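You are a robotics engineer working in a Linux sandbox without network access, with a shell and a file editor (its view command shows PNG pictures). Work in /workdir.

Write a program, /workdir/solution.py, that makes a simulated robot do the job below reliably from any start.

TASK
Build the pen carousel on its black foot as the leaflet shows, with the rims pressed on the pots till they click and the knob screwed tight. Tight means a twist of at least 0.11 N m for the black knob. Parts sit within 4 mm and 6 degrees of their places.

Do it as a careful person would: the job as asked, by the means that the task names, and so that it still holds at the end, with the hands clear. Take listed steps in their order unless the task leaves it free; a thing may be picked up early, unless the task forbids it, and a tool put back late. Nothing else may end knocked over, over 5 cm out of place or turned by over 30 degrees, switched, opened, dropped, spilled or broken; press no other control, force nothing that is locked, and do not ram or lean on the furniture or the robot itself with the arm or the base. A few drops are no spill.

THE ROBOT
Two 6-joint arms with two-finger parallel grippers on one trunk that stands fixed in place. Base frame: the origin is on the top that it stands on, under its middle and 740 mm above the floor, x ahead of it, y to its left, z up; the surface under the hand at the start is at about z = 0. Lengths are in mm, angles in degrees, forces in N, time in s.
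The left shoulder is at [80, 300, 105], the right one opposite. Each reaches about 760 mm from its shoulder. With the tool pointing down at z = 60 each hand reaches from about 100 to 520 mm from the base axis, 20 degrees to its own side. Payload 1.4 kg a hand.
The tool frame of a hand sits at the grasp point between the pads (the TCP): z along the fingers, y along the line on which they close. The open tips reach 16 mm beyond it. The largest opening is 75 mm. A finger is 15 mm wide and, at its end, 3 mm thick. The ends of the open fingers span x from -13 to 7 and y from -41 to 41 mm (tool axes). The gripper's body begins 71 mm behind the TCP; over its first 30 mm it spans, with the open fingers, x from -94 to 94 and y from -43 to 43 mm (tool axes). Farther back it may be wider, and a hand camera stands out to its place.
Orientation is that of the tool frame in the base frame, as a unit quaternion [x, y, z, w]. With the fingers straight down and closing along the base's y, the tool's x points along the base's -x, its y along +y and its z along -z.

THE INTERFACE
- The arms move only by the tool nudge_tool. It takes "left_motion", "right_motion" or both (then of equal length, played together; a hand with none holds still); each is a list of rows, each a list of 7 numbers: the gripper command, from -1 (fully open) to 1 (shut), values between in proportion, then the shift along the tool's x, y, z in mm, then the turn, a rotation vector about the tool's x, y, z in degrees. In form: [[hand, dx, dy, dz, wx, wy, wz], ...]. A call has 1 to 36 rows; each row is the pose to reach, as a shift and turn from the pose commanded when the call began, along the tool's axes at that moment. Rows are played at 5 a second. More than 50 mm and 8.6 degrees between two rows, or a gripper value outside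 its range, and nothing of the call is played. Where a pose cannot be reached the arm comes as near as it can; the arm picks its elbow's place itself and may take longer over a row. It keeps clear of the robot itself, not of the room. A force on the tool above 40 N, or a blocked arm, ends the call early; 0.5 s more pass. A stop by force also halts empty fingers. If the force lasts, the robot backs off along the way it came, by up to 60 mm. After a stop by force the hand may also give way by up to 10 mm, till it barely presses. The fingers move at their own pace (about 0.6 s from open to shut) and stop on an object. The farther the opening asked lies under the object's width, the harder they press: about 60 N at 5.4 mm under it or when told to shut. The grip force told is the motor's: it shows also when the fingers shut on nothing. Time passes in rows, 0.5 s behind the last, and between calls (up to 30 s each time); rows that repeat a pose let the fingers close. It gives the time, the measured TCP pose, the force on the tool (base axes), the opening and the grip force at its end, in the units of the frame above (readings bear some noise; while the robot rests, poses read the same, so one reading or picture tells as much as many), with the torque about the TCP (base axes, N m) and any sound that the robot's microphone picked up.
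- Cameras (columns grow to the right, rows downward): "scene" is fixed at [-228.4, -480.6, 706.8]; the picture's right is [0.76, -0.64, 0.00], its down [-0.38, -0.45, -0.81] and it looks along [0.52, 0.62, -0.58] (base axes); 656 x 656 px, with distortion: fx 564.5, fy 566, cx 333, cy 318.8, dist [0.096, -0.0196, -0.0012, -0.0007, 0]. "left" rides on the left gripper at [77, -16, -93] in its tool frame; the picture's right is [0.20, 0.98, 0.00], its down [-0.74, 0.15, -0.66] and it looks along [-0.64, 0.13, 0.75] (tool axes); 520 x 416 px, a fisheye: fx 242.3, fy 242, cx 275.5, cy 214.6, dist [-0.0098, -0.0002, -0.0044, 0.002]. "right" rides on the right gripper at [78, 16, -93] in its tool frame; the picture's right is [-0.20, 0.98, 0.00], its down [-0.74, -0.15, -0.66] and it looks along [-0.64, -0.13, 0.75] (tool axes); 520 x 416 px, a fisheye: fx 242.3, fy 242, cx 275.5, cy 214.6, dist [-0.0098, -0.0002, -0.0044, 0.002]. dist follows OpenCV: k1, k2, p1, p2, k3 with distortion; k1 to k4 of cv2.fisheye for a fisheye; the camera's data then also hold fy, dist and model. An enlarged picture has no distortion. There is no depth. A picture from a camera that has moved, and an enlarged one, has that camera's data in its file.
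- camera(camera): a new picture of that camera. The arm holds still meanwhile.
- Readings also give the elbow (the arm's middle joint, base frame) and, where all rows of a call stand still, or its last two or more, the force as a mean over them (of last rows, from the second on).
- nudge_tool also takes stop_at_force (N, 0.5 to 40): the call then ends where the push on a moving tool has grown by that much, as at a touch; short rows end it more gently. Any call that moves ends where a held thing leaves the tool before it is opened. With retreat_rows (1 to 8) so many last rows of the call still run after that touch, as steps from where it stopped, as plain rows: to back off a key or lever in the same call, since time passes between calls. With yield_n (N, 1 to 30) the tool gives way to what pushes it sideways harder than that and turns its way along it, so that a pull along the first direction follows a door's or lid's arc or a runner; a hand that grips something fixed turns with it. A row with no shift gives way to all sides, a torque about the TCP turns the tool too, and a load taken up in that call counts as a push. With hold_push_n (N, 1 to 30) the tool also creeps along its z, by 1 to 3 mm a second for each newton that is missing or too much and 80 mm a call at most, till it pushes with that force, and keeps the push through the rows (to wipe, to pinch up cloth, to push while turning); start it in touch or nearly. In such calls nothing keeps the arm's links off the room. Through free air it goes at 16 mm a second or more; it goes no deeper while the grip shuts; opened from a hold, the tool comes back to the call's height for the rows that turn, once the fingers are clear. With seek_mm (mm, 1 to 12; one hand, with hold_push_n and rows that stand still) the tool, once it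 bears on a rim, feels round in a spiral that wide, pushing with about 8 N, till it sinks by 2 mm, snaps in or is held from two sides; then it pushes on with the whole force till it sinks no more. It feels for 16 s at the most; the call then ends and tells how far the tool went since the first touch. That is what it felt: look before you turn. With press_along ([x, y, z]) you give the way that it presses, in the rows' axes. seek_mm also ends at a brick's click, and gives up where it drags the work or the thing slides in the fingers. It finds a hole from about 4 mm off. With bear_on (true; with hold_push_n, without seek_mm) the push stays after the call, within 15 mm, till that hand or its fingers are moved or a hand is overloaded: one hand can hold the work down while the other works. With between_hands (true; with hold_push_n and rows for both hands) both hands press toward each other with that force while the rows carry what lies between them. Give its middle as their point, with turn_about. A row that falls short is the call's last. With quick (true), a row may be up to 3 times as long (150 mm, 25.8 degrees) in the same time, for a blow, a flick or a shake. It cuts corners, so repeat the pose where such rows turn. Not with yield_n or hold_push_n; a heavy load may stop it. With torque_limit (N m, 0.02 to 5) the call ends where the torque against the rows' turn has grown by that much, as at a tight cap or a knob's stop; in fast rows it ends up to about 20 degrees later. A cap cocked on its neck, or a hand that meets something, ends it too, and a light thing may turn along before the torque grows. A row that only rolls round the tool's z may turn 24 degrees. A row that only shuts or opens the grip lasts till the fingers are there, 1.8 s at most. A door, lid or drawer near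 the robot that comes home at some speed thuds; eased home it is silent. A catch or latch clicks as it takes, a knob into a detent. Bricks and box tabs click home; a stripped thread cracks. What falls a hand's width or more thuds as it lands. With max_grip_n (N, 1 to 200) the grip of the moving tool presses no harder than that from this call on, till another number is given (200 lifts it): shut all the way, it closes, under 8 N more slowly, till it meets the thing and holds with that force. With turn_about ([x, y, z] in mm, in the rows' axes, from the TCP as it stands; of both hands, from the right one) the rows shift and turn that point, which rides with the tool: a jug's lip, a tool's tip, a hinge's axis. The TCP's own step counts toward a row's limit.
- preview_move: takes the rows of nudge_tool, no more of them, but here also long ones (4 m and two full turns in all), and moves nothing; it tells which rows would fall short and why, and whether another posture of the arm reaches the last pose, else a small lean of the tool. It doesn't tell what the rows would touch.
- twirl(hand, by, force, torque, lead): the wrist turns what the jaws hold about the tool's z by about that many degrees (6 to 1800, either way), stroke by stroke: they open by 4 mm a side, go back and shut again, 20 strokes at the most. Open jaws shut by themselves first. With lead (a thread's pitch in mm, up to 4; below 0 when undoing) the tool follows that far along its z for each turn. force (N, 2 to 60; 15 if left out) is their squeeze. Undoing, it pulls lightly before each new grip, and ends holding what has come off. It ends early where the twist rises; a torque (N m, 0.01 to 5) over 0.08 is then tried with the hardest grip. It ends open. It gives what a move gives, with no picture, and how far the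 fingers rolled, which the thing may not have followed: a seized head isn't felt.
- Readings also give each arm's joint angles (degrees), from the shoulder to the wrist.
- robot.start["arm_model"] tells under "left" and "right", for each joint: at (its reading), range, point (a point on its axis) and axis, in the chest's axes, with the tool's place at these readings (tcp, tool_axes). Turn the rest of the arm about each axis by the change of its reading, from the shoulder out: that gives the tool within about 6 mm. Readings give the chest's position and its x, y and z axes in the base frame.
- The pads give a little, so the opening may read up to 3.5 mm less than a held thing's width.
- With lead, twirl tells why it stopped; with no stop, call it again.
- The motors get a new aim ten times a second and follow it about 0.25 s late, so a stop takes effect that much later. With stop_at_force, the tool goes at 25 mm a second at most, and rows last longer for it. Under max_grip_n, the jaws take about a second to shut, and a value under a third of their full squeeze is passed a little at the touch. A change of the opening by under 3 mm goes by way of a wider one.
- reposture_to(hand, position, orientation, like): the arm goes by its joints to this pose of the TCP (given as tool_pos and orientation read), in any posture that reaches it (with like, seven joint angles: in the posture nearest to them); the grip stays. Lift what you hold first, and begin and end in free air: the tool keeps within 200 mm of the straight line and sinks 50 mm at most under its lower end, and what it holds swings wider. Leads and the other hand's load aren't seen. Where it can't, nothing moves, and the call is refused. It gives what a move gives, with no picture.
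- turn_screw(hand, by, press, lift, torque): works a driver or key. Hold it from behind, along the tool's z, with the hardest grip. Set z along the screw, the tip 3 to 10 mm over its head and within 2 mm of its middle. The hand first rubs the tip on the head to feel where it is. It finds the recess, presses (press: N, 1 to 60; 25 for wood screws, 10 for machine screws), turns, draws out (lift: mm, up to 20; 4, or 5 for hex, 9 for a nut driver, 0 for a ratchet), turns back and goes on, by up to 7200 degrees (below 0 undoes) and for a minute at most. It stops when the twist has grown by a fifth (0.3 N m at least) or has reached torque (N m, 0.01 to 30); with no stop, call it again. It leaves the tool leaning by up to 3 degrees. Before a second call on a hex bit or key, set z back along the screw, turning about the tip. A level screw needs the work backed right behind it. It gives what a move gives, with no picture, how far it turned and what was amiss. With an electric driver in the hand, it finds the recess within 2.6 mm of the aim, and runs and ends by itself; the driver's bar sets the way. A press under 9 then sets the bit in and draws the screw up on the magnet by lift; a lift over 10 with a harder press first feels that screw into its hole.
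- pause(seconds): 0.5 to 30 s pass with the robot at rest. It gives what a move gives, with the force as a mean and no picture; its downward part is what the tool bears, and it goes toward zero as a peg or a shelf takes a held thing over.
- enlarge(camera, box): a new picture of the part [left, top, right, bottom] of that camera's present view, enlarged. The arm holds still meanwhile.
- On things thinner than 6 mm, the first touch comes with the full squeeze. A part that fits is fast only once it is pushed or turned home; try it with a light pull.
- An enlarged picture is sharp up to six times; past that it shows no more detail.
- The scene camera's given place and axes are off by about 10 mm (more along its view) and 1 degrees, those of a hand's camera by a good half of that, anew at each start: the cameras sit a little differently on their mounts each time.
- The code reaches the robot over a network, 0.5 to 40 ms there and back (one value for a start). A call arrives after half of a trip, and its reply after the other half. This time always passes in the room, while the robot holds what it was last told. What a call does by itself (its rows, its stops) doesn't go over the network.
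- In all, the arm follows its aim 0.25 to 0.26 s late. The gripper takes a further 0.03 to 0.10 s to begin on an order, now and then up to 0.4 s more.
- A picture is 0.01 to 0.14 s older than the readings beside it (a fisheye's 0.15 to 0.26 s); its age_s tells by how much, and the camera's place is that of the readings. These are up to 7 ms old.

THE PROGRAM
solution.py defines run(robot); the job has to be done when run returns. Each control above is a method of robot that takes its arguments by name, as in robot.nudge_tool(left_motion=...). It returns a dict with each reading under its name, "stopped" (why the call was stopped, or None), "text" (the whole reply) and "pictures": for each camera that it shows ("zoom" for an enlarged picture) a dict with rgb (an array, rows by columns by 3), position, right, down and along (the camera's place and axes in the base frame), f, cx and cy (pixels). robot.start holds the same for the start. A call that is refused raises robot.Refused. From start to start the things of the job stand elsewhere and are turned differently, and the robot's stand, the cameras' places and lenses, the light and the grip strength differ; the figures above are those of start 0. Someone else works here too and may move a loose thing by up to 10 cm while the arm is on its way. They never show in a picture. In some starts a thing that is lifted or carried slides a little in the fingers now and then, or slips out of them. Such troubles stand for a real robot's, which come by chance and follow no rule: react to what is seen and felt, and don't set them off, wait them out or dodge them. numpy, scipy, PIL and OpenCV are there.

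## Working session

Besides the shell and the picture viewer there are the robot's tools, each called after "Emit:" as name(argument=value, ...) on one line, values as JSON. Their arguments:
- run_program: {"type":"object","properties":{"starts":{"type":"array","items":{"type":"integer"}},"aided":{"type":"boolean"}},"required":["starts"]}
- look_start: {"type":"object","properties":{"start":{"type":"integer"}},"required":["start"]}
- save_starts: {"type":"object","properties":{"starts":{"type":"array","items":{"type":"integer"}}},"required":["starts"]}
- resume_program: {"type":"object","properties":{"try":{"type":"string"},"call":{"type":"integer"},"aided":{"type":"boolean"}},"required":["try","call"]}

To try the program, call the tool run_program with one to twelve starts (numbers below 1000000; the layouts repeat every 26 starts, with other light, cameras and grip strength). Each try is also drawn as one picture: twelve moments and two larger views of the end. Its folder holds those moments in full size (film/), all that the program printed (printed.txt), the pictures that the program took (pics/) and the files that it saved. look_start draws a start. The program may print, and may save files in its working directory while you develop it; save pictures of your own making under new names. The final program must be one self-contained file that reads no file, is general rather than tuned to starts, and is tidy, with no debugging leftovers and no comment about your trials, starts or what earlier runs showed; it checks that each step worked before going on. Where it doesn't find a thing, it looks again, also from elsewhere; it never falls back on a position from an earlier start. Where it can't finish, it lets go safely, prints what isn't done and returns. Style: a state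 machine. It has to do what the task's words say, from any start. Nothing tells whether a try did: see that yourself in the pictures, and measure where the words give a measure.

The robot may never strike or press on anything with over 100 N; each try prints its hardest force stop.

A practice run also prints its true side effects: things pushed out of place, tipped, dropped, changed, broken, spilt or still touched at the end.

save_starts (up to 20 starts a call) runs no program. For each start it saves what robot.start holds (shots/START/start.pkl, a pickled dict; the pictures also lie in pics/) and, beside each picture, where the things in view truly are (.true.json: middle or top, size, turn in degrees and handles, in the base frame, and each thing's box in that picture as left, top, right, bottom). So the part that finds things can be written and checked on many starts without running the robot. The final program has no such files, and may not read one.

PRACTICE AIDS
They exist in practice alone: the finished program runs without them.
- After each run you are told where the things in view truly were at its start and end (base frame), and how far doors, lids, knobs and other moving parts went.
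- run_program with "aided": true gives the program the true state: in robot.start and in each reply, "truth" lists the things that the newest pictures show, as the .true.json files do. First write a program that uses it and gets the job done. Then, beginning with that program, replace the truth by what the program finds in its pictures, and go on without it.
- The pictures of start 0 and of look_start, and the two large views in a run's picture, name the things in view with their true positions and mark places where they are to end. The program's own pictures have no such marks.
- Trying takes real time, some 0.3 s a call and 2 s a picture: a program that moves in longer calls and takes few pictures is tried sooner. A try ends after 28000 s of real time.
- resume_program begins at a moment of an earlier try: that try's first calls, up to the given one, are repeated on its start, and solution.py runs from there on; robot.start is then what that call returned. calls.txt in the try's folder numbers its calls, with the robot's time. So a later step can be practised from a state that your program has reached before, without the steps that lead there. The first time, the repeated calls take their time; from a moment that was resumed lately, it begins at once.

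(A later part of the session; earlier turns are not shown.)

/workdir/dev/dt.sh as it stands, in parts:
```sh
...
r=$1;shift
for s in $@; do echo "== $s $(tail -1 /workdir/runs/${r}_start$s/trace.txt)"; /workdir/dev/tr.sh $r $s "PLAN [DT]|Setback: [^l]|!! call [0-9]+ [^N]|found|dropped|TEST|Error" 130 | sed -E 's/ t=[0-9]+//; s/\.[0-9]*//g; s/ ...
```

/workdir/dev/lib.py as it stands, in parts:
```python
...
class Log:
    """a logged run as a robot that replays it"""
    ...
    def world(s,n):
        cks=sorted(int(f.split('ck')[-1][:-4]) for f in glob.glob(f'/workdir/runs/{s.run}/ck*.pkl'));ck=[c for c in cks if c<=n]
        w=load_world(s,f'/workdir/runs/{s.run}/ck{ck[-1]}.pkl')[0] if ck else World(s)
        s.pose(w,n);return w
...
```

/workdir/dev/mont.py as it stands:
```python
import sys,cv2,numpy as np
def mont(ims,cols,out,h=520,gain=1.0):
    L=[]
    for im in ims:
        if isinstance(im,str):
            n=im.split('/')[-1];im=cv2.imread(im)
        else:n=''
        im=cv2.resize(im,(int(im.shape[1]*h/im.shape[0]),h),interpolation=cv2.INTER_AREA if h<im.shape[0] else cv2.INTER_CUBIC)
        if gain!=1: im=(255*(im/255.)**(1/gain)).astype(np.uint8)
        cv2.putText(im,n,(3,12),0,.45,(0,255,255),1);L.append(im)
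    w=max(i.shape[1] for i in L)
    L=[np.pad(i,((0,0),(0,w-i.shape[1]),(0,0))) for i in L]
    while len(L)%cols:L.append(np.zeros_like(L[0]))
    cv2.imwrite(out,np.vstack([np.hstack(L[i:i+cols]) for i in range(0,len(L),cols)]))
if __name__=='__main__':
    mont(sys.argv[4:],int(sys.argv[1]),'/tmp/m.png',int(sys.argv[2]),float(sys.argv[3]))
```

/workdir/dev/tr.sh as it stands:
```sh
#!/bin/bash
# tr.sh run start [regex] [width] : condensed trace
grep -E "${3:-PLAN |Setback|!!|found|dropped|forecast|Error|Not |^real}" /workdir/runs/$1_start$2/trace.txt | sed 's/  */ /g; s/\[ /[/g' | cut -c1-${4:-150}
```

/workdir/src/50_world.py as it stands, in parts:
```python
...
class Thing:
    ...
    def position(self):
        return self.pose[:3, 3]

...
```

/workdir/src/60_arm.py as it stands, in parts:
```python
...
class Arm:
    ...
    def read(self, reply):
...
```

```bash
cd /workdir && for s in 62 41; do dev/tr.sh 038 $s "turned| step |STATE TIGHT" 110 | sed -E 's/ t=[0-9]+//; s/([0-9]\.[0-9]{2})[0-9]+/\1/g' | tail -22; done; python3 - <<'E'
exec(open('/workdir/dev/lib.py').read())
trace=lambda *a:0
for s in(62,41):
    L=Log(f'038_start{s}');cks=sorted(int(f.split('ck')[-1][:-4]) for f in glob.glob(f'/workdir/runs/{L.run}/ck*.pkl'))
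    print(s,[(c,*L.world(c).foot.position[:2].round(1).tolist()) for c in cks])
E
```

```text
 #609 turned 1748.55 True [-0.17 -1.35 0.64] [-0.03 0.01 0.01]
 #615 turned 1848.45 True [-0.18 -1.84 0.3 ] [0. -0.05 0.01]
 #621 turned 1948.26 True [-0.01 -1.7 -0.33] [-0.06 0.04 -0.02]
 #627 turned 2048.12 True [-0.22 -1.47 -0.35] [-0.01 0.09 0.03]
 #633 turned 2148.54 True [0.05 -1.23 -0.38] [0. -0.01 0.05]
 #640 turned 2248.45 False [0.42 -0.79 -0.5 ] [-0.03 0.05 0.01]
#645 STATE TIGHTEN
 #646 step 2 0.08 [0.04 0.02 0.11] [-0.3 -0.4 -0.1]
 #647 step 4 0.08 [0.02 0.05 0.15] [1. 0.9 -0.1]
 #648 step 6 0.12 [-0.04 0.08 0.19] [1.8 -1. 1.1]
 #649 step 8 0.05 [0.11 0.14 0.15] [0.6 -0.3 0.8]
 #650 step 10 0.12 [0.23 0. 0.17] [-0.1 -1.8 1.1]
 #651 step 12 0.06 [0.15 0.06 0.19] [0. -0.9 -0.4]
 #652 step 14 0.09 [0.13 0.04 0.18] [0.6 -0.6 0.6]
 #653 step 16 0.07 [0.18 0.08 0.19] [0.5 0.5 -0.5]
 #654 step 18 0.09 [0.37 0.09 0.2 ] [1. -1.2 0.9]
 #655 step 20 0.11 [0.35 0.09 0.26] [1.8 -1.9 2.4]
 #656 step 22 0.24 [0.3 0.01 0.35] [0.4 -0.6 -0.1]
 #657 step 24 0.23 [0.31 -0.05 0.27] [-1. -1.4 -0.8]
 #658 step 26 0.29 [0.23 -0.06 0.33] [-1.9 -1.1 -0.4]
 #659 step 28 0.31 [0.25 -0.05 0.3 ] [-1.9 -0.2 0.3]
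 #660 step 30 0.36 [0.16 -0.02 0.42] [-0.8 -2.4 1. ]
 #641 turned 1557.30 True [0.15 -0.03 1.62] [-0.02 0.11 -0.03]
 #647 turned 1637.16 True [-0.11 -0.19 1.24] [-0.03 0.08 -0.01]
 #653 turned 1716.86 True [0. -0.21 0.88] [-0.04 0.11 0.01]
 #660 turned 1796.85 True [-0.08 -0.01 0.68] [-0.01 0.07 -0.01]
 #666 turned 1876.91 True [0.06 0.42 0.51] [-0.03 0.05 0.01]
 #673 turned 1956.98 True [-0.03 -0.19 0.45] [-0.01 0.09 0.04]
 #679 turned 2036.83 True [0.08 0.13 0.06] [-0.07 0.1 0.01]
 #685 turned 2116.50 True [-0.16 0.33 -0.31] [-0.03 0.1 0.03]
 #691 turned 2196.59 True [-0.36 0.51 -0.39] [0.02 0.04 0.1 ]
 #698 turned 2276.53 False [0.7 -0.12 -0.71] [0.03 -0.01 0.03]
#704 STATE TIGHTEN
 #705 step 2 0.21 [-0.06 0.05 0.21] [0.5 -1. 0.3]
 #706 step 4 0.19 [0.09 -0.09 0.08] [-0.6 -1.4 0.9]
 #707 step 6 0.14 [0.15 0.11 0.19] [-0.2 -0.3 0.1]
 #708 step 8 0.03 [0.24 -0.01 0.22] [0.2 -1. 0.3]
 #709 step 10 0.03 [0.32 -0.11 0.12] [-2.2 -2.3 1.1]
 #710 step 12 0.06 [0.22 -0.08 0.18] [-0.7 -0.5 2.2]
 #711 step 14 0.15 [0.24 -0.03 0.24] [0. -1. 1.2]
 #712 step 16 0.25 [0.31 -0.08 0.36] [-1.5 -2.8 0.1]
 #713 step 18 0.23 [0.31 -0.18 0.27] [-1.8 -2.2 -0.5]
 #714 step 20 0.31 [0.19 -0.23 0.3 ] [-2.7 -0.7 1.9]
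 #715 step 22 0.39 [0.06 -0.13 0.32] [-1.6 0.1 0.6]
62 [(34, 516.6, 303.1), (57, 518.3, 304.2), (78, 518.3, 304.3), (87, 518.0, 304.2), (118, 518.4, 304.2), (153, 517.9, 304.1), (179, 517.7, 304.6), (207, 517.9, 305.0), (233, 519.5, 305.2), (270, 520.0, 306.7), (297, 520.3, 307.0), (303, 520.2, 307.0), (335, 520.3, 306.8), (340, 520.5, 306.7), (368, 520.9, 306.6), (373, 520.7, 306.9), (385, 520.3, 306.5), (387, 520.3, 306.5), (423, 520.8, 306.0), (455, 520.9, 305.2), (487, 521.0, 304.7), (645, 521.1, 304.1), (665, 520.4, 304.5)]
41 [(54, 256.9, 218.0), (114, 257.4, 216.6), (134, 257.7, 216.1), (155, 257.9, 216.4), (172, 257.5, 216.4), (190, 257.7, 216.4), (222, 258.1, 216.6), (251, 258.4, 216.3), (284, 258.6, 216.5), (309, 258.3, 216.0), (328, 258.5, 216.1), (335, 258.3, 215.8), (361, 258.4, 215.5), (367, 258.4, 215.6), (398, 258.4, 215.7), (404, 258.4, 215.7), (418, 258.2, 215.9), (420, 258.2, 215.9), (458, 258.6, 215.6), (484, 258.5, 215.3), (506, 258.2, 215.5), (704, 258.1, 215.8), (720, 258.0, 216.7)]
```

```bash
cd /workdir && ls && wc -l src/*.py && cat src/10_geometry.py src/20_shapes.py src/30_robot_model.py
```

```text
dev
pics
runs
shots
solution.py
src
start0
   170 src/10_geometry.py
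   199 src/20_shapes.py
   182 src/30_robot_model.py
   232 src/40_vision.py
   389 src/50_world.py
   308 src/60_arm.py
   425 src/70_planner.py
   177 src/80_scout.py
   437 src/90_builder.py
  2519 total
"""Builds the pen carousel on its foot, in the order of the leaflet.

Every part is a solid of revolution. Its outline is fitted to the pictures, and one Kalman filter
turns these fits into the poses of the parts and the errors of the arms and cameras. A state
machine (Builder) fetches each part, lines it up by eye, sets it in place and checks the result.
Lengths are in mm and angles in degrees; poses are 4 x 4 matrices.
"""
import enum
import functools
import itertools
import math
from dataclasses import dataclass, replace

import cv2
import numpy as np
from scipy.sparse.csgraph import dijkstra
from scipy.spatial import ConvexHull
from scipy.spatial.distance import cdist
from scipy.spatial.transform import Rotation

# ---------------------------------------------------------------------------------------------
# Poses
# ---------------------------------------------------------------------------------------------

RAD = math.pi / 180
UP = np.array([0.0, 0.0, 1.0])
norm = np.linalg.norm


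def rot_x(angle):
    c, s = math.cos(angle * RAD), math.sin(angle * RAD)
    return np.array([[1, 0, 0], [0, c, -s], [0, s, c]])


def rot_y(angle):
    c, s = math.cos(angle * RAD), math.sin(angle * RAD)
    return np.array([[c, 0, s], [0, 1, 0], [-s, 0, c]])


def rot_z(angle):
    c, s = math.cos(angle * RAD), math.sin(angle * RAD)
    return np.array([[c, -s, 0], [s, c, 0], [0, 0, 1]])


def make_pose(position=(0, 0, 0), rotation=None):
    pose = np.eye(4)
    pose[:3, 3] = position
    if rotation is not None:
        pose[:3, :3] = rotation
    return pose


def inverse(pose):
    return make_pose(-pose[:3, :3].T @ pose[:3, 3], pose[:3, :3].T)


def transform(pose, points):
    return np.asarray(points, float) @ pose[:3, :3].T + pose[:3, 3]


def shifted(pose, shift):
    return make_pose(pose[:3, 3] + shift, pose[:3, :3])


def twist_pose(twist):
    """The pose of a twist: a shift and a rotation vector."""
    return make_pose(twist[:3], cv2.Rodrigues(twist[3:] * RAD)[0])


def pose_twist(pose):
    return np.r_[pose[:3, 3], Rotation.from_matrix(pose[:3, :3]).as_rotvec(degrees=True)]


def wrap(angle, period=360):
    return (angle + period / 2) % period - period / 2


def heading(vector):
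    return math.atan2(vector[1], vector[0]) / RAD


def lean(pose):
    """The angle between a pose's z axis and the vertical."""
    return math.acos(min(1.0, max(-1.0, pose[2, 2]))) / RAD


def lies(pose):
    return 45 < lean(pose) < 135


def unit(vectors):
    return vectors / (norm(vectors, axis=-1, keepdims=True) + 1e-12)


# ---------------------------------------------------------------------------------------------
# The Kalman filter
# ---------------------------------------------------------------------------------------------

class Frame:
    """A pose, and how it moves (as a twist in its own axes) with the filter's unknowns."""

    def __init__(self, pose, slope=None):
        self.pose = pose
        self.slope = np.zeros((6, Belief.SIZE)) if slope is None else slope

    @staticmethod
    def carry(slope, pose):
        back, (x, y, z) = pose[:3, :3].T, pose[:3, 3] * RAD
        lever = np.array([[0, z, -y], [-z, 0, x], [y, -x, 0]])
        return np.vstack([back @ (slope[:3] + lever @ slope[3:]), back @ slope[3:]])

    @staticmethod
    def doubt(sigma, pose):
        """The covariance of a frame's twist, from sigmas that hold in axes in which it has this pose."""
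        root = Frame.carry(np.eye(6) * sigma, pose)
        return root @ root.T

    def __matmul__(self, other):
        return Frame(self.pose @ other.pose, self.carry(self.slope, other.pose) + other.slope)

    def inverse(self):
        back = inverse(self.pose)
        return Frame(back, -self.carry(self.slope, back))


class Belief:
    """Mean and covariance of all unknowns, handed out in slots of six."""

    SIZE = 174

    def __init__(self):
        self.mean = np.zeros(self.SIZE)
        self.cov = np.zeros((self.SIZE, self.SIZE))
        self.used = 0

    def slot(self, sigma=0.0, mean=0.0):
        slot = slice(self.used, self.used + 6)
        self.used += 6
        self.reset(slot, sigma)
        self.mean[slot] = mean
        return slot

    def reset(self, slot, sigma, keep=0.0):
        """Forgets a slot, all but the share `keep`."""
        self.mean[slot] *= keep
        self.cov[slot] *= keep
        self.cov[:, slot] *= keep
        self.loosen(slot, np.multiply(sigma, math.sqrt(1 - keep ** 2)))

    def loosen(self, slot, sigma, pose=np.eye(4)):
        self.cov[slot, slot] += Frame.doubt(sigma, pose)

    def frame(self, slot):
        frame = Frame(twist_pose(self.mean[slot]))
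        frame.slope[:, slot] = np.eye(6)
        frame.slope[:3, slot.start:slot.start + 3] = frame.pose[:3, :3].T
        return frame

    def spread(self, frame):
        return frame.slope @ self.cov @ frame.slope.T

    def update(self, frame, information, pull):
        """Takes in a measurement of a frame's twist, given in information form."""
        cross = self.cov @ frame.slope.T
        gain = cross @ np.linalg.inv(np.eye(6) + information @ frame.slope @ cross)
        self.mean += gain @ pull
        self.cov -= gain @ information @ cross.T
        self.cov = (self.cov + self.cov.T) / 2


# ---------------------------------------------------------------------------------------------
# The shapes of the parts
# ---------------------------------------------------------------------------------------------

class Solid:
    """A solid of revolution about a vertical axis through `at`.

    profile: its section as (radius, height) corners; circles: the sharp edges (radius, height);
    walls: the faces that show as straight outlines (radius, height, radius, height).
    """

    CELLS = 4

    def __init__(self, profile, circles, walls=(), at=(0, 0), coloured=True):
        self.profile = np.array(profile, float)
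        self.circles, self.walls, self.coloured = circles, walls, coloured
        self.at = np.array([*at, 0.0])
        self.radius, self.top = self.profile.max(0)
        middle = int(self.radius * self.CELLS) + 12
        grid = np.zeros((int(self.top * self.CELLS) + 12, 2 * middle), np.uint8)
        for side in (1, -1):
            corners = self.profile * [side * self.CELLS, self.CELLS] + [middle, 4]
            cv2.fillPoly(grid, [np.round(corners * 16).astype(np.int32)], 1, shift=4)
        self.inside = cv2.erode(grid, np.ones((3, 3), np.uint8))[:, middle:] > 0

    def hides(self, points, eye):
        """Which of the points it hides from the eye."""
        start = points - self.at
        length = norm(eye - points, axis=1)
        ray = (eye - points) / length[:, None]
        a = (ray[:, :2] ** 2).sum(1) + 1e-9
        b = (start[:, :2] * ray[:, :2]).sum(1)
        root = np.sqrt(np.maximum(b * b - a * ((start[:, :2] ** 2).sum(1) - self.radius ** 2), 0))
        ends = (np.array([[0], [self.top]]) - start[:, 2]) / (ray[:, 2] + 1e-12)
        enter = np.maximum(np.maximum((-b - root) / a, ends.min(0)), 1.0)
        leave = np.minimum(np.minimum((-b + root) / a, ends.max(0)), length)
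        hidden = leave > enter
        if hidden.any():
            steps = np.linspace(enter[hidden], leave[hidden], 48, axis=1)
            way = (start[hidden, None] + steps[..., None] * ray[hidden, None]) * self.CELLS
            rows = np.round(way[..., 2] + 4).astype(int)
            columns = np.round(np.hypot(way[..., 0], way[..., 1])).astype(int)
            hidden[hidden] = self.inside[rows, columns].any(1)
        return hidden

    def curves(self, eye, spacing):
        """Points and tangents of each circle and of each wall's two outlines."""
        for radius, height in self.circles:
            count = int(np.clip(2 * math.pi * radius / spacing, 10, 100))
            angle = np.linspace(0, 2 * math.pi, count, endpoint=False)
            c, s, zero = np.cos(angle), np.sin(angle), np.zeros(count)
            yield self.at + np.stack([radius * c, radius * s, height + zero], 1), np.stack([-s, c, zero], 1)
        eye = eye - self.at
        distance = math.hypot(eye[0], eye[1]) + 1e-9
        for r0, z0, r1, z1 in self.walls:
            flare = (r1 - r0) / (z1 - z0)
            cosine = (r0 + flare * (eye[2] - z0)) / distance
            count = int(np.clip((z1 - z0) * distance / norm(eye - z1 * UP) / spacing, 1, 50))
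            rise = (z1 - z0) * (np.arange(count if abs(cosine) < 1 else 0) + 0.5)[:, None] / count
            points, tangents = [], []
            for side in (1, -1):
                out = rot_z(heading(eye) + side * math.acos(min(1, max(-1, cosine))) / RAD)[:, 0]
                points.append(self.at + r0 * out + z0 * UP + rise * (UP + flare * out))
                tangents.append(np.ones_like(rise) * (UP + flare * out))
            yield np.vstack(points), np.vstack(tangents)

    def skin(self, spacing):
        """Points spread evenly over its surface, each followed by its normal."""
        rows = []
        for a, b in zip(self.profile, np.roll(self.profile, -1, 0)):
            index = np.arange(round(math.pi * (a[0] + b[0]) * norm(b - a) / spacing ** 2))[:, None]
            corner, along = a + (0.15 + 0.7 * (index + 0.5) / max(len(index), 1)) * (b - a), unit(b - a)
            out = np.hstack([np.cos(2.4 * index), np.sin(2.4 * index), 0 * index])
            rows.append(np.hstack([self.at + corner[:, :1] * out + corner[:, 1:] * UP, along[1] * out - along[0] * UP]))
        return np.vstack(rows)


@dataclass
class Outline:
    """Points on a thing's visible edges, in its own axes, with the curve that each belongs to."""

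    points: np.ndarray
    tangents: np.ndarray
    outward: np.ndarray
    curve: np.ndarray

    def only(self, chosen):
        return Outline(self.points[chosen], self.tangents[chosen], self.outward[chosen], self.curve[chosen])


class Kind:
    """A kind of part. It is gripped `grip_height` over its bottom, where it is `width` wide."""

    def __init__(self, name, colour, solids, width=0.0, grip_height=0.0, squeeze=15):
        self.name, self.colour, self.solids = name, colour, solids
        self.width, self.grip_height, self.squeeze = width, grip_height, squeeze
        self.radius, self.opening = solids[0].radius, width + 16
        self.height = max(solid.top for solid in solids)
        self.middle = solids[0].top / 2 * UP
        spacing = math.sqrt(self.radius * (self.radius + solids[0].top)) / 5
        self.skin, self.normals = np.hsplit(np.vstack([solid.skin(spacing) for solid in solids if solid.coloured]), 2)

    def hides(self, points, eye):
        return np.any([solid.hides(points, eye) for solid in self.solids], 0)

    def columns(self, pose):
        """Upright cylinders (x, y, radius, top) that cover it at a pose."""
        for solid in self.solids:
            low, high = transform(pose, [solid.at, solid.at + solid.top * UP])
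            top = max(low[2], high[2]) + solid.radius * math.sin(lean(pose) * RAD)
            for x, y, _ in np.linspace(high, low, int(norm((high - low)[:2]) / 8 + 1.8)):
                yield x, y, solid.radius, top

    def attitudes(self, last_seen):
        """Rotations from which to search for it. One that was lost may be upside down or, unless it is flat, lie."""
        if self is TURNTABLE:
            return [np.eye(3), rot_z(60)]
        if last_seen is None or self is FOOT:
            return [np.eye(3)]
        lying = [rot_z(yaw) @ rot_y(90) for yaw in range(0, 180 if self in TUBES else 360, 45)]
        return [np.eye(3)] + [rot_x(180)] * (self not in TUBES) + lying * int(self.height > self.radius or lies(last_seen))

    def at_rest(self, place, rotation):
        """Its pose on the table at a place, after it has settled from a rotation."""
        axis = rotation[:, 2]
        if abs(axis[2]) < 0.7:
            rotation, height = rot_z(heading(axis)) @ rot_y(90), self.radius
        else:
            rotation, height = rot_z(heading(rotation[:, 0])), self.middle[2]
            rotation = rotation @ rot_x(180 * (axis[2] < 0 and self not in TUBES))
        return make_pose([*place[:2], height] - rotation @ self.middle, rotation)

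    def doubt(self, pose, sigma):
        """The covariance of its twist, from sigmas in the table's axes; spin about its own axis doesn't count."""
        counts = np.r_[np.ones(5), self is TURNTABLE]
        return Frame.doubt(sigma, shifted(pose, -transform(pose, self.middle))) * np.outer(counts, counts)

    def facing(self, eye):
        """The points of its surface that face the eye squarely enough to show their colour."""
        points = self.skin[(unit(eye - self.skin) * self.normals).sum(1) > 0.5]
        return points[~self.hides(points, eye)]

    def outline(self, eye, spacing):
        curves = [(points, tangents, unit((points - solid.at) * [1, 1, 0]))
                  for solid in self.solids for points, tangents in solid.curves(eye, spacing)]
        number = np.repeat(np.arange(len(curves)), [len(curve[0]) for curve in curves])
        outline = Outline(*(np.vstack(column) for column in zip(*curves)), number)
        return outline.only(~self.hides(outline.points, eye))


BORE = 5.35
POST_TOP = 168.0
FOOT_TOP = 16.0
DISC_TOP = 6.0
SOCKET_TOP = 18.0
DISH_FLOOR = 4.0
KNOB_SEAT = 159.5
RIM_DEPTH = 8.0
SOCKETS = [rot_z(angle) @ [55.0, 0, 0] for angle in (90, 210, 330)]


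def tube(radius, height, base=0.0):
    return Solid([(BORE, 0), (radius, 0), (radius, height), (BORE + 1.2, height), (BORE, height - 1.2)],
                 [(radius - 0.1, height - 0.2), (radius - 0.1, base + 0.2), (BORE, height - 1.2)],
                 [(radius, base, radius, height)])


def socket(at):
    return Solid([(25.5, 0), (29, 0), (29, SOCKET_TOP), (25.5, SOCKET_TOP)],
                 [(29, SOCKET_TOP), (25.5, SOCKET_TOP), (29, DISC_TOP)], [(29, DISC_TOP, 29, SOCKET_TOP)], at[:2])


FOOT = Kind("foot", "black", [
    Solid([(0, 0), (60, 0), (60, 14), (58, 15.4), (0, 15.4)], [(60, 0), (59.2, 15.5)], [(60, 0, 60, 13)]),
    Solid([(0, 0), (5, 0), (5, 157), (3, 159), (3, POST_TOP), (0, POST_TOP)], [],
          [(5, 30, 5, 157), (3, 159, 3, 167)], coloured=False)])
POST_BLUR = Kind("post and its surroundings", "silver", [Solid([(0, 70), (7, 70), (7, 170), (0, 170)], [])])
RING = Kind("blue ring", "blue", [tube(17, 12)], 34, 12)
TURNTABLE = Kind("turntable", "wood", [
    Solid([(0, 0), (87, 0), (87, DISC_TOP), (0, DISC_TOP)], [(87, 0), (87, DISC_TOP)]),
    tube(12, 38, DISC_TOP), *map(socket, SOCKETS)], 24, 28, squeeze=40)
POT = Kind("pot", "beige", [
    Solid([(0, 0), (23.5, 0), (26, 85), (24.5, 85), (22, 2), (0, 2)],
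          [(26, 85), (24.5, 85), (23.5, 0)], [(23.5, 0, 26, 85)])], 52, 76)
RIM = Kind("rim", "black", [
    Solid([(26, 0), (29.2, 0), (28, 12), (23.2, 12), (23.2, RIM_DEPTH), (26, RIM_DEPTH)],
          [(28, 11.9), (23.2, 12), (29, 0), (26.1, 0)], [(29.2, 0, 28, 12)])], 58, 12)
SLEEVE = Kind("sleeve", "silver", [tube(10.5, 62)], 21, 56)
DISH = Kind("dish", "red", [
    Solid([(BORE, 0), (22, 0), (26, 3), (26, 15), (23.5, 15), (23.5, DISH_FLOOR), (BORE, DISH_FLOOR)],
          [(26, 15), (23.5, 15), (26, 3), (BORE, 0)], [(26, 3, 26, 15)])], 52, 13)
COLLAR = Kind("collar", "brass", [tube(9.5, 26)], 19, 21)
KNOB = Kind("knob", "black", [
    Solid([(0, 0), (9, 0), (9, 6), (14.4, 8.6), (15, 22), (13, 26), (0, 26)],
          [(13.1, 25.8), (14.4, 8.6), (9, 0), (3.5, 0)],
          [(9, 0, 9, 6), (14.6, 8.6, 15, 22), (15, 22, 13, 26)])], 30, 17)
TUBES = (RING, SLEEVE, COLLAR)


# ---------------------------------------------------------------------------------------------
# The shape of the robot
# ---------------------------------------------------------------------------------------------

JOINT_LOW = np.array([-148.0, -88, 26, -88, 2, -118])
JOINT_HIGH = np.array([173.0, 118, 175, 88, 178, 118])
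STRETCHED = 48.0
UPPER_ARM, FOREARM, FOREARM_KINK, WRIST_LINK = 264.0, 252.24, 13.76, 74.3
WRIST_TO_TCP = np.array([44.0, 0, 166])
PAD = np.array([-1.0, 0, 10])
FULL_OPENING = 75.0
BORNE_MASSES = np.array([[0, 0, 0, 0], [1.3, 0.9, 0.8, 0.7], [0, 0.9, 0.8, 0.7],
                         [0, 0, 0.8, 0.7], [0, 0, 0, 0.7], [0, 0, 0, 0.7]])


def arm_base(side):
    return np.array([60, 300 * side, 105.1])


def arm_chain(joints, side):
    """The tool's pose, and a point on each joint's axis with that axis, seen from the arm's base."""
    turn = rot_z(-side * joints[0])
    shoulder = 20 * turn[:, 0]
    elbow = shoulder + UPPER_ARM * (turn @ rot_y(joints[1])[:, 2])
    pitch = elbow + FOREARM * (turn @ rot_y(joints[1] + joints[2] - FOREARM_KINK)[:, 2])
    link = turn @ rot_y(joints[1] + joints[2] + joints[3])
    wrist = pitch + WRIST_LINK * link[:, 2]
    tool = link @ rot_x(-side * (joints[4] - 90)) @ rot_z(-side * joints[5])
    points = np.array([np.zeros(3), shoulder, elbow, pitch, wrist, wrist])
    axes = np.array([-side * UP, turn[:, 1], turn[:, 1], turn[:, 1], -side * link[:, 0], -side * tool[:, 2]])
    return make_pose(wrist + tool @ WRIST_TO_TCP, tool), points, axes


def arm_joints(tool, side):
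    """The joint angles for a tool pose seen from the arm's base, or None if it is too far."""
    wrist = tool[:3, 3] - tool[:3, :3] @ WRIST_TO_TCP
    bearing = heading(wrist)
    local = rot_z(-bearing) @ tool[:3, :3]
    pitch = math.atan2(local[0, 2], local[2, 2]) % (2 * math.pi)
    out = math.hypot(wrist[0], wrist[1]) - 20 - WRIST_LINK * math.sin(pitch)
    up = wrist[2] - WRIST_LINK * math.cos(pitch)
    cosine = (out ** 2 + up ** 2 - UPPER_ARM ** 2 - FOREARM ** 2) / (2 * UPPER_ARM * FOREARM)
    if abs(cosine) > 1:
        return None
    bend = math.acos(cosine)
    lift = (math.atan2(out, up) - math.atan2(FOREARM * math.sin(bend), UPPER_ARM + FOREARM * cosine)) / RAD
    elbow = bend / RAD + FOREARM_KINK
    return np.array([-side * bearing, lift, elbow, pitch / RAD - lift - elbow,
                     90 + side * math.asin(min(1.0, max(-1.0, local[1, 2]))) / RAD,
                     -side * math.atan2(local[1, 0], local[1, 1]) / RAD])


def arm_jacobian(joints, side):
    """The tool's twist, in base axes, for one degree of each joint."""
    tool, points, axes = arm_chain(joints, side)
    return np.hstack([np.cross(axes, tool[:3, 3] - points) * RAD, axes]).T


def gravity_load(joints, side):
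    """About how many newton metres the arm's own weight puts on each joint."""
    tool, points, axes = arm_chain(joints, side)
    centres = np.array([(points[1] + points[2]) / 2, (points[2] + points[3]) / 2, points[4],
                        transform(tool, [-39, 0, -86])])
    lever = BORNE_MASSES @ centres - BORNE_MASSES.sum(1)[:, None] * points
    return 0.0098 * (lever[:, 0] * axes[:, 1] - lever[:, 1] * axes[:, 0])


def hand_rotation(azimuth, tilt, roll=0.0):
    """Fingers down, the camera's side toward `azimuth`, then that side lowered by `tilt`."""
    return rot_z(azimuth) @ rot_y(tilt) @ rot_x(180 + roll)


def hand_pose(pad, azimuth, tilt):
    """The tool's pose that puts the middle of the pads at a point."""
    rotation = hand_rotation(azimuth, tilt)
    return make_pose(pad - rotation @ PAD, rotation)


def box_corners(*spans):
    return np.array(list(itertools.product(*spans)), float)


# A finger is given as (tool x, distance from its pad's face, tool z).
FINGER_CORNERS = np.array([[5.54, 2.77, 16.06], [5.64, 7.55, -11.69], [6.86, 22.27, -49.88], [4.91, 0.1, 15.96],
                           [-5.7, 0.12, 15.97], [-18.46, 0.08, 1.49], [-49.63, 2.15, -33.12]])
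FINGER_EDGES = [(0, 1, 14), (1, 2, 24), (3, 0, 3), (3, 4, 6), (4, 5, 10), (5, 6, 14)]
FINGER_HULLS = [ConvexHull(np.vstack(layers)).equations for layers in (
    [box_corners((-6, 5.5), (0, 3), (16,)), box_corners((-31, 5.7), (0, 7.6), (-12,))],
    [box_corners((-31, 5.7), (0, 7.6), (-12,)), box_corners((-68, 7), (2, 23), (-50, -62))])]
PALM_HULL = ConvexHull(box_corners((-98, 9), (-62, 62), (-90, -59))).equations


def finger_outline(opening):
    """The edges of the open fingers that stand out against the background for the hand's camera."""
    points, tangents = [], []
    for side in (1, -1):
        corners = (FINGER_CORNERS + [0, opening / 2, 0]) * [1, side, 1]
        for a, b, count in FINGER_EDGES:
            points.append(np.linspace(corners[a], corners[b], count + 4)[2:-2])
            tangents.append(np.tile(unit(corners[b] - corners[a]), (count, 1)))
    curve = np.repeat(np.arange(len(points)), [len(edge) for edge in points])
    points = np.vstack(points)
    return Outline(points, np.vstack(tangents), unit(points * [0, 1, 0]), curve)


def hull_hides(planes, points, eye, margin):
    start = points @ planes[:, :3].T + planes[:, 3] - margin
    end = planes[:, :3] @ eye + planes[:, 3] - margin
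    crossing = start / (start - end + 1e-12)
    enter = np.where(end < start, crossing, 0).max(1)
    leave = np.where(end > start, crossing, 1).min(1)
    return np.maximum(enter, 0) < np.minimum(leave, 1)


def gripper_hides(points, eye, opening, margin):
    """Which points the gripper hides from the eye, all in the tool's axes."""
    hidden = hull_hides(PALM_HULL, points, eye, margin)
    for side, planes in itertools.product((1, -1), FINGER_HULLS):
        mirror, pad = np.array([1, side, 1]), np.array([0, opening / 2, 0])
        hidden |= hull_hides(planes, points * mirror - pad, eye * mirror - pad, margin)
    return hidden


def finger_balls():
    balls = []
    for z in (14.5, 9, 3, -4, -12, -21, -31, -42, -54):
        radius = np.interp(z, (-50, -12, 16), (11.5, 3.8, 1.5))
        back = np.interp(z, (-54, -35, 16), (-97, -53, -6))
        count = math.ceil((6 - back) / (5 + radius))
        balls += [(x, radius, z, radius) for x in np.linspace(back + radius, 6 - radius, count)]
    return np.array(balls)


FINGER_BALLS = finger_balls()
PALM_BALLS = np.array([(x, y, -75, 15) for x in np.linspace(-84, -5, 6) for y in np.linspace(-30, 30, 5)]
                      + [(-44, 0, z, 31) for z in (-100, -122, -144, -166)] + [(-80, 0, -98, 22)])
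CAMERA_CORNERS = transform(make_pose((83.5, -17.3, -100.5), rot_z(-11.5) @ rot_y(-41)), box_corners(*[(-10, 10)] * 3))


@functools.lru_cache
def hand_balls(opening, side):
    """Balls (x, y, z, radius) that cover the fingers, then the palm and camera, in the tool's axes."""
    finger = FINGER_BALLS + [0, opening / 2, 0, 0]
    stalk = np.linspace((-12, 0, -123, 8), (75, -15 * side, -105, 8), 9)
    return np.vstack([finger, finger * [1, -1, 1, 1], PALM_BALLS, stalk, [(87, -17 * side, -102, 20)]])


def floor_gap(pose, side):
    """How far the hand, but for the ends of its fingers, stays over the table."""
    balls = hand_balls(FULL_OPENING, side)[:-1]
    balls = np.vstack([balls[balls[:, 2] < -50], np.c_[CAMERA_CORNERS * [1, side, 1], np.ones(8)]])
    return (transform(pose, balls[:, :3])[:, 2] - balls[:, 3]).min()


def ball_gaps(points, balls):
    return (cdist(points, balls[:, :3]) - balls[:, 3]).min(1)


def plate_gaps(points):
    """How far points lie from the room that the robot keeps free round the plates that its arms stand on."""
    return norm(np.maximum(abs(np.abs(points) - arm_base(1) * [1, 1, 0]) - [44, 113, 56], 0), axis=-1)


def own_gap(joints, side, opening):
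    """The room that the hand has toward its own arm's base and upper arm, and toward the plates."""
    tool, points, _ = arm_chain(joints, side)
    hand = hand_balls(opening, side)
    centres = transform(tool, hand[:, :3])
    arm = np.vstack([np.linspace((0, 0, -70, 54), (0, 0, 0, 54), 3), np.linspace((*points[1], 50), (*points[2], 45), 9)])
    gaps = plate_gaps(centres + arm_base(side)) - hand[:, 3]
    return min((ball_gaps(centres, arm) - hand[:, 3]).min(), gaps.min())


def link_balls(points, axes, side):
    """Balls that cover the arm from its shoulder to its wrist."""
    motor = 60 * side * axes[4]
    heel = points[2] + 60 * Rotation.from_rotvec((FOREARM_KINK - 90) * RAD * axes[2]).apply(unit(points[3] - points[2]))
    centres = np.vstack([np.linspace(points[1], points[2], 8), np.linspace(heel, points[3], 8),
                         (points[3] + points[4] + motor) / 2, points[4] + motor])
    return np.c_[centres, [40] * 7 + [54, 57, 45, 38, 36, 34, 34, 34, 40, 38, 38]]
```

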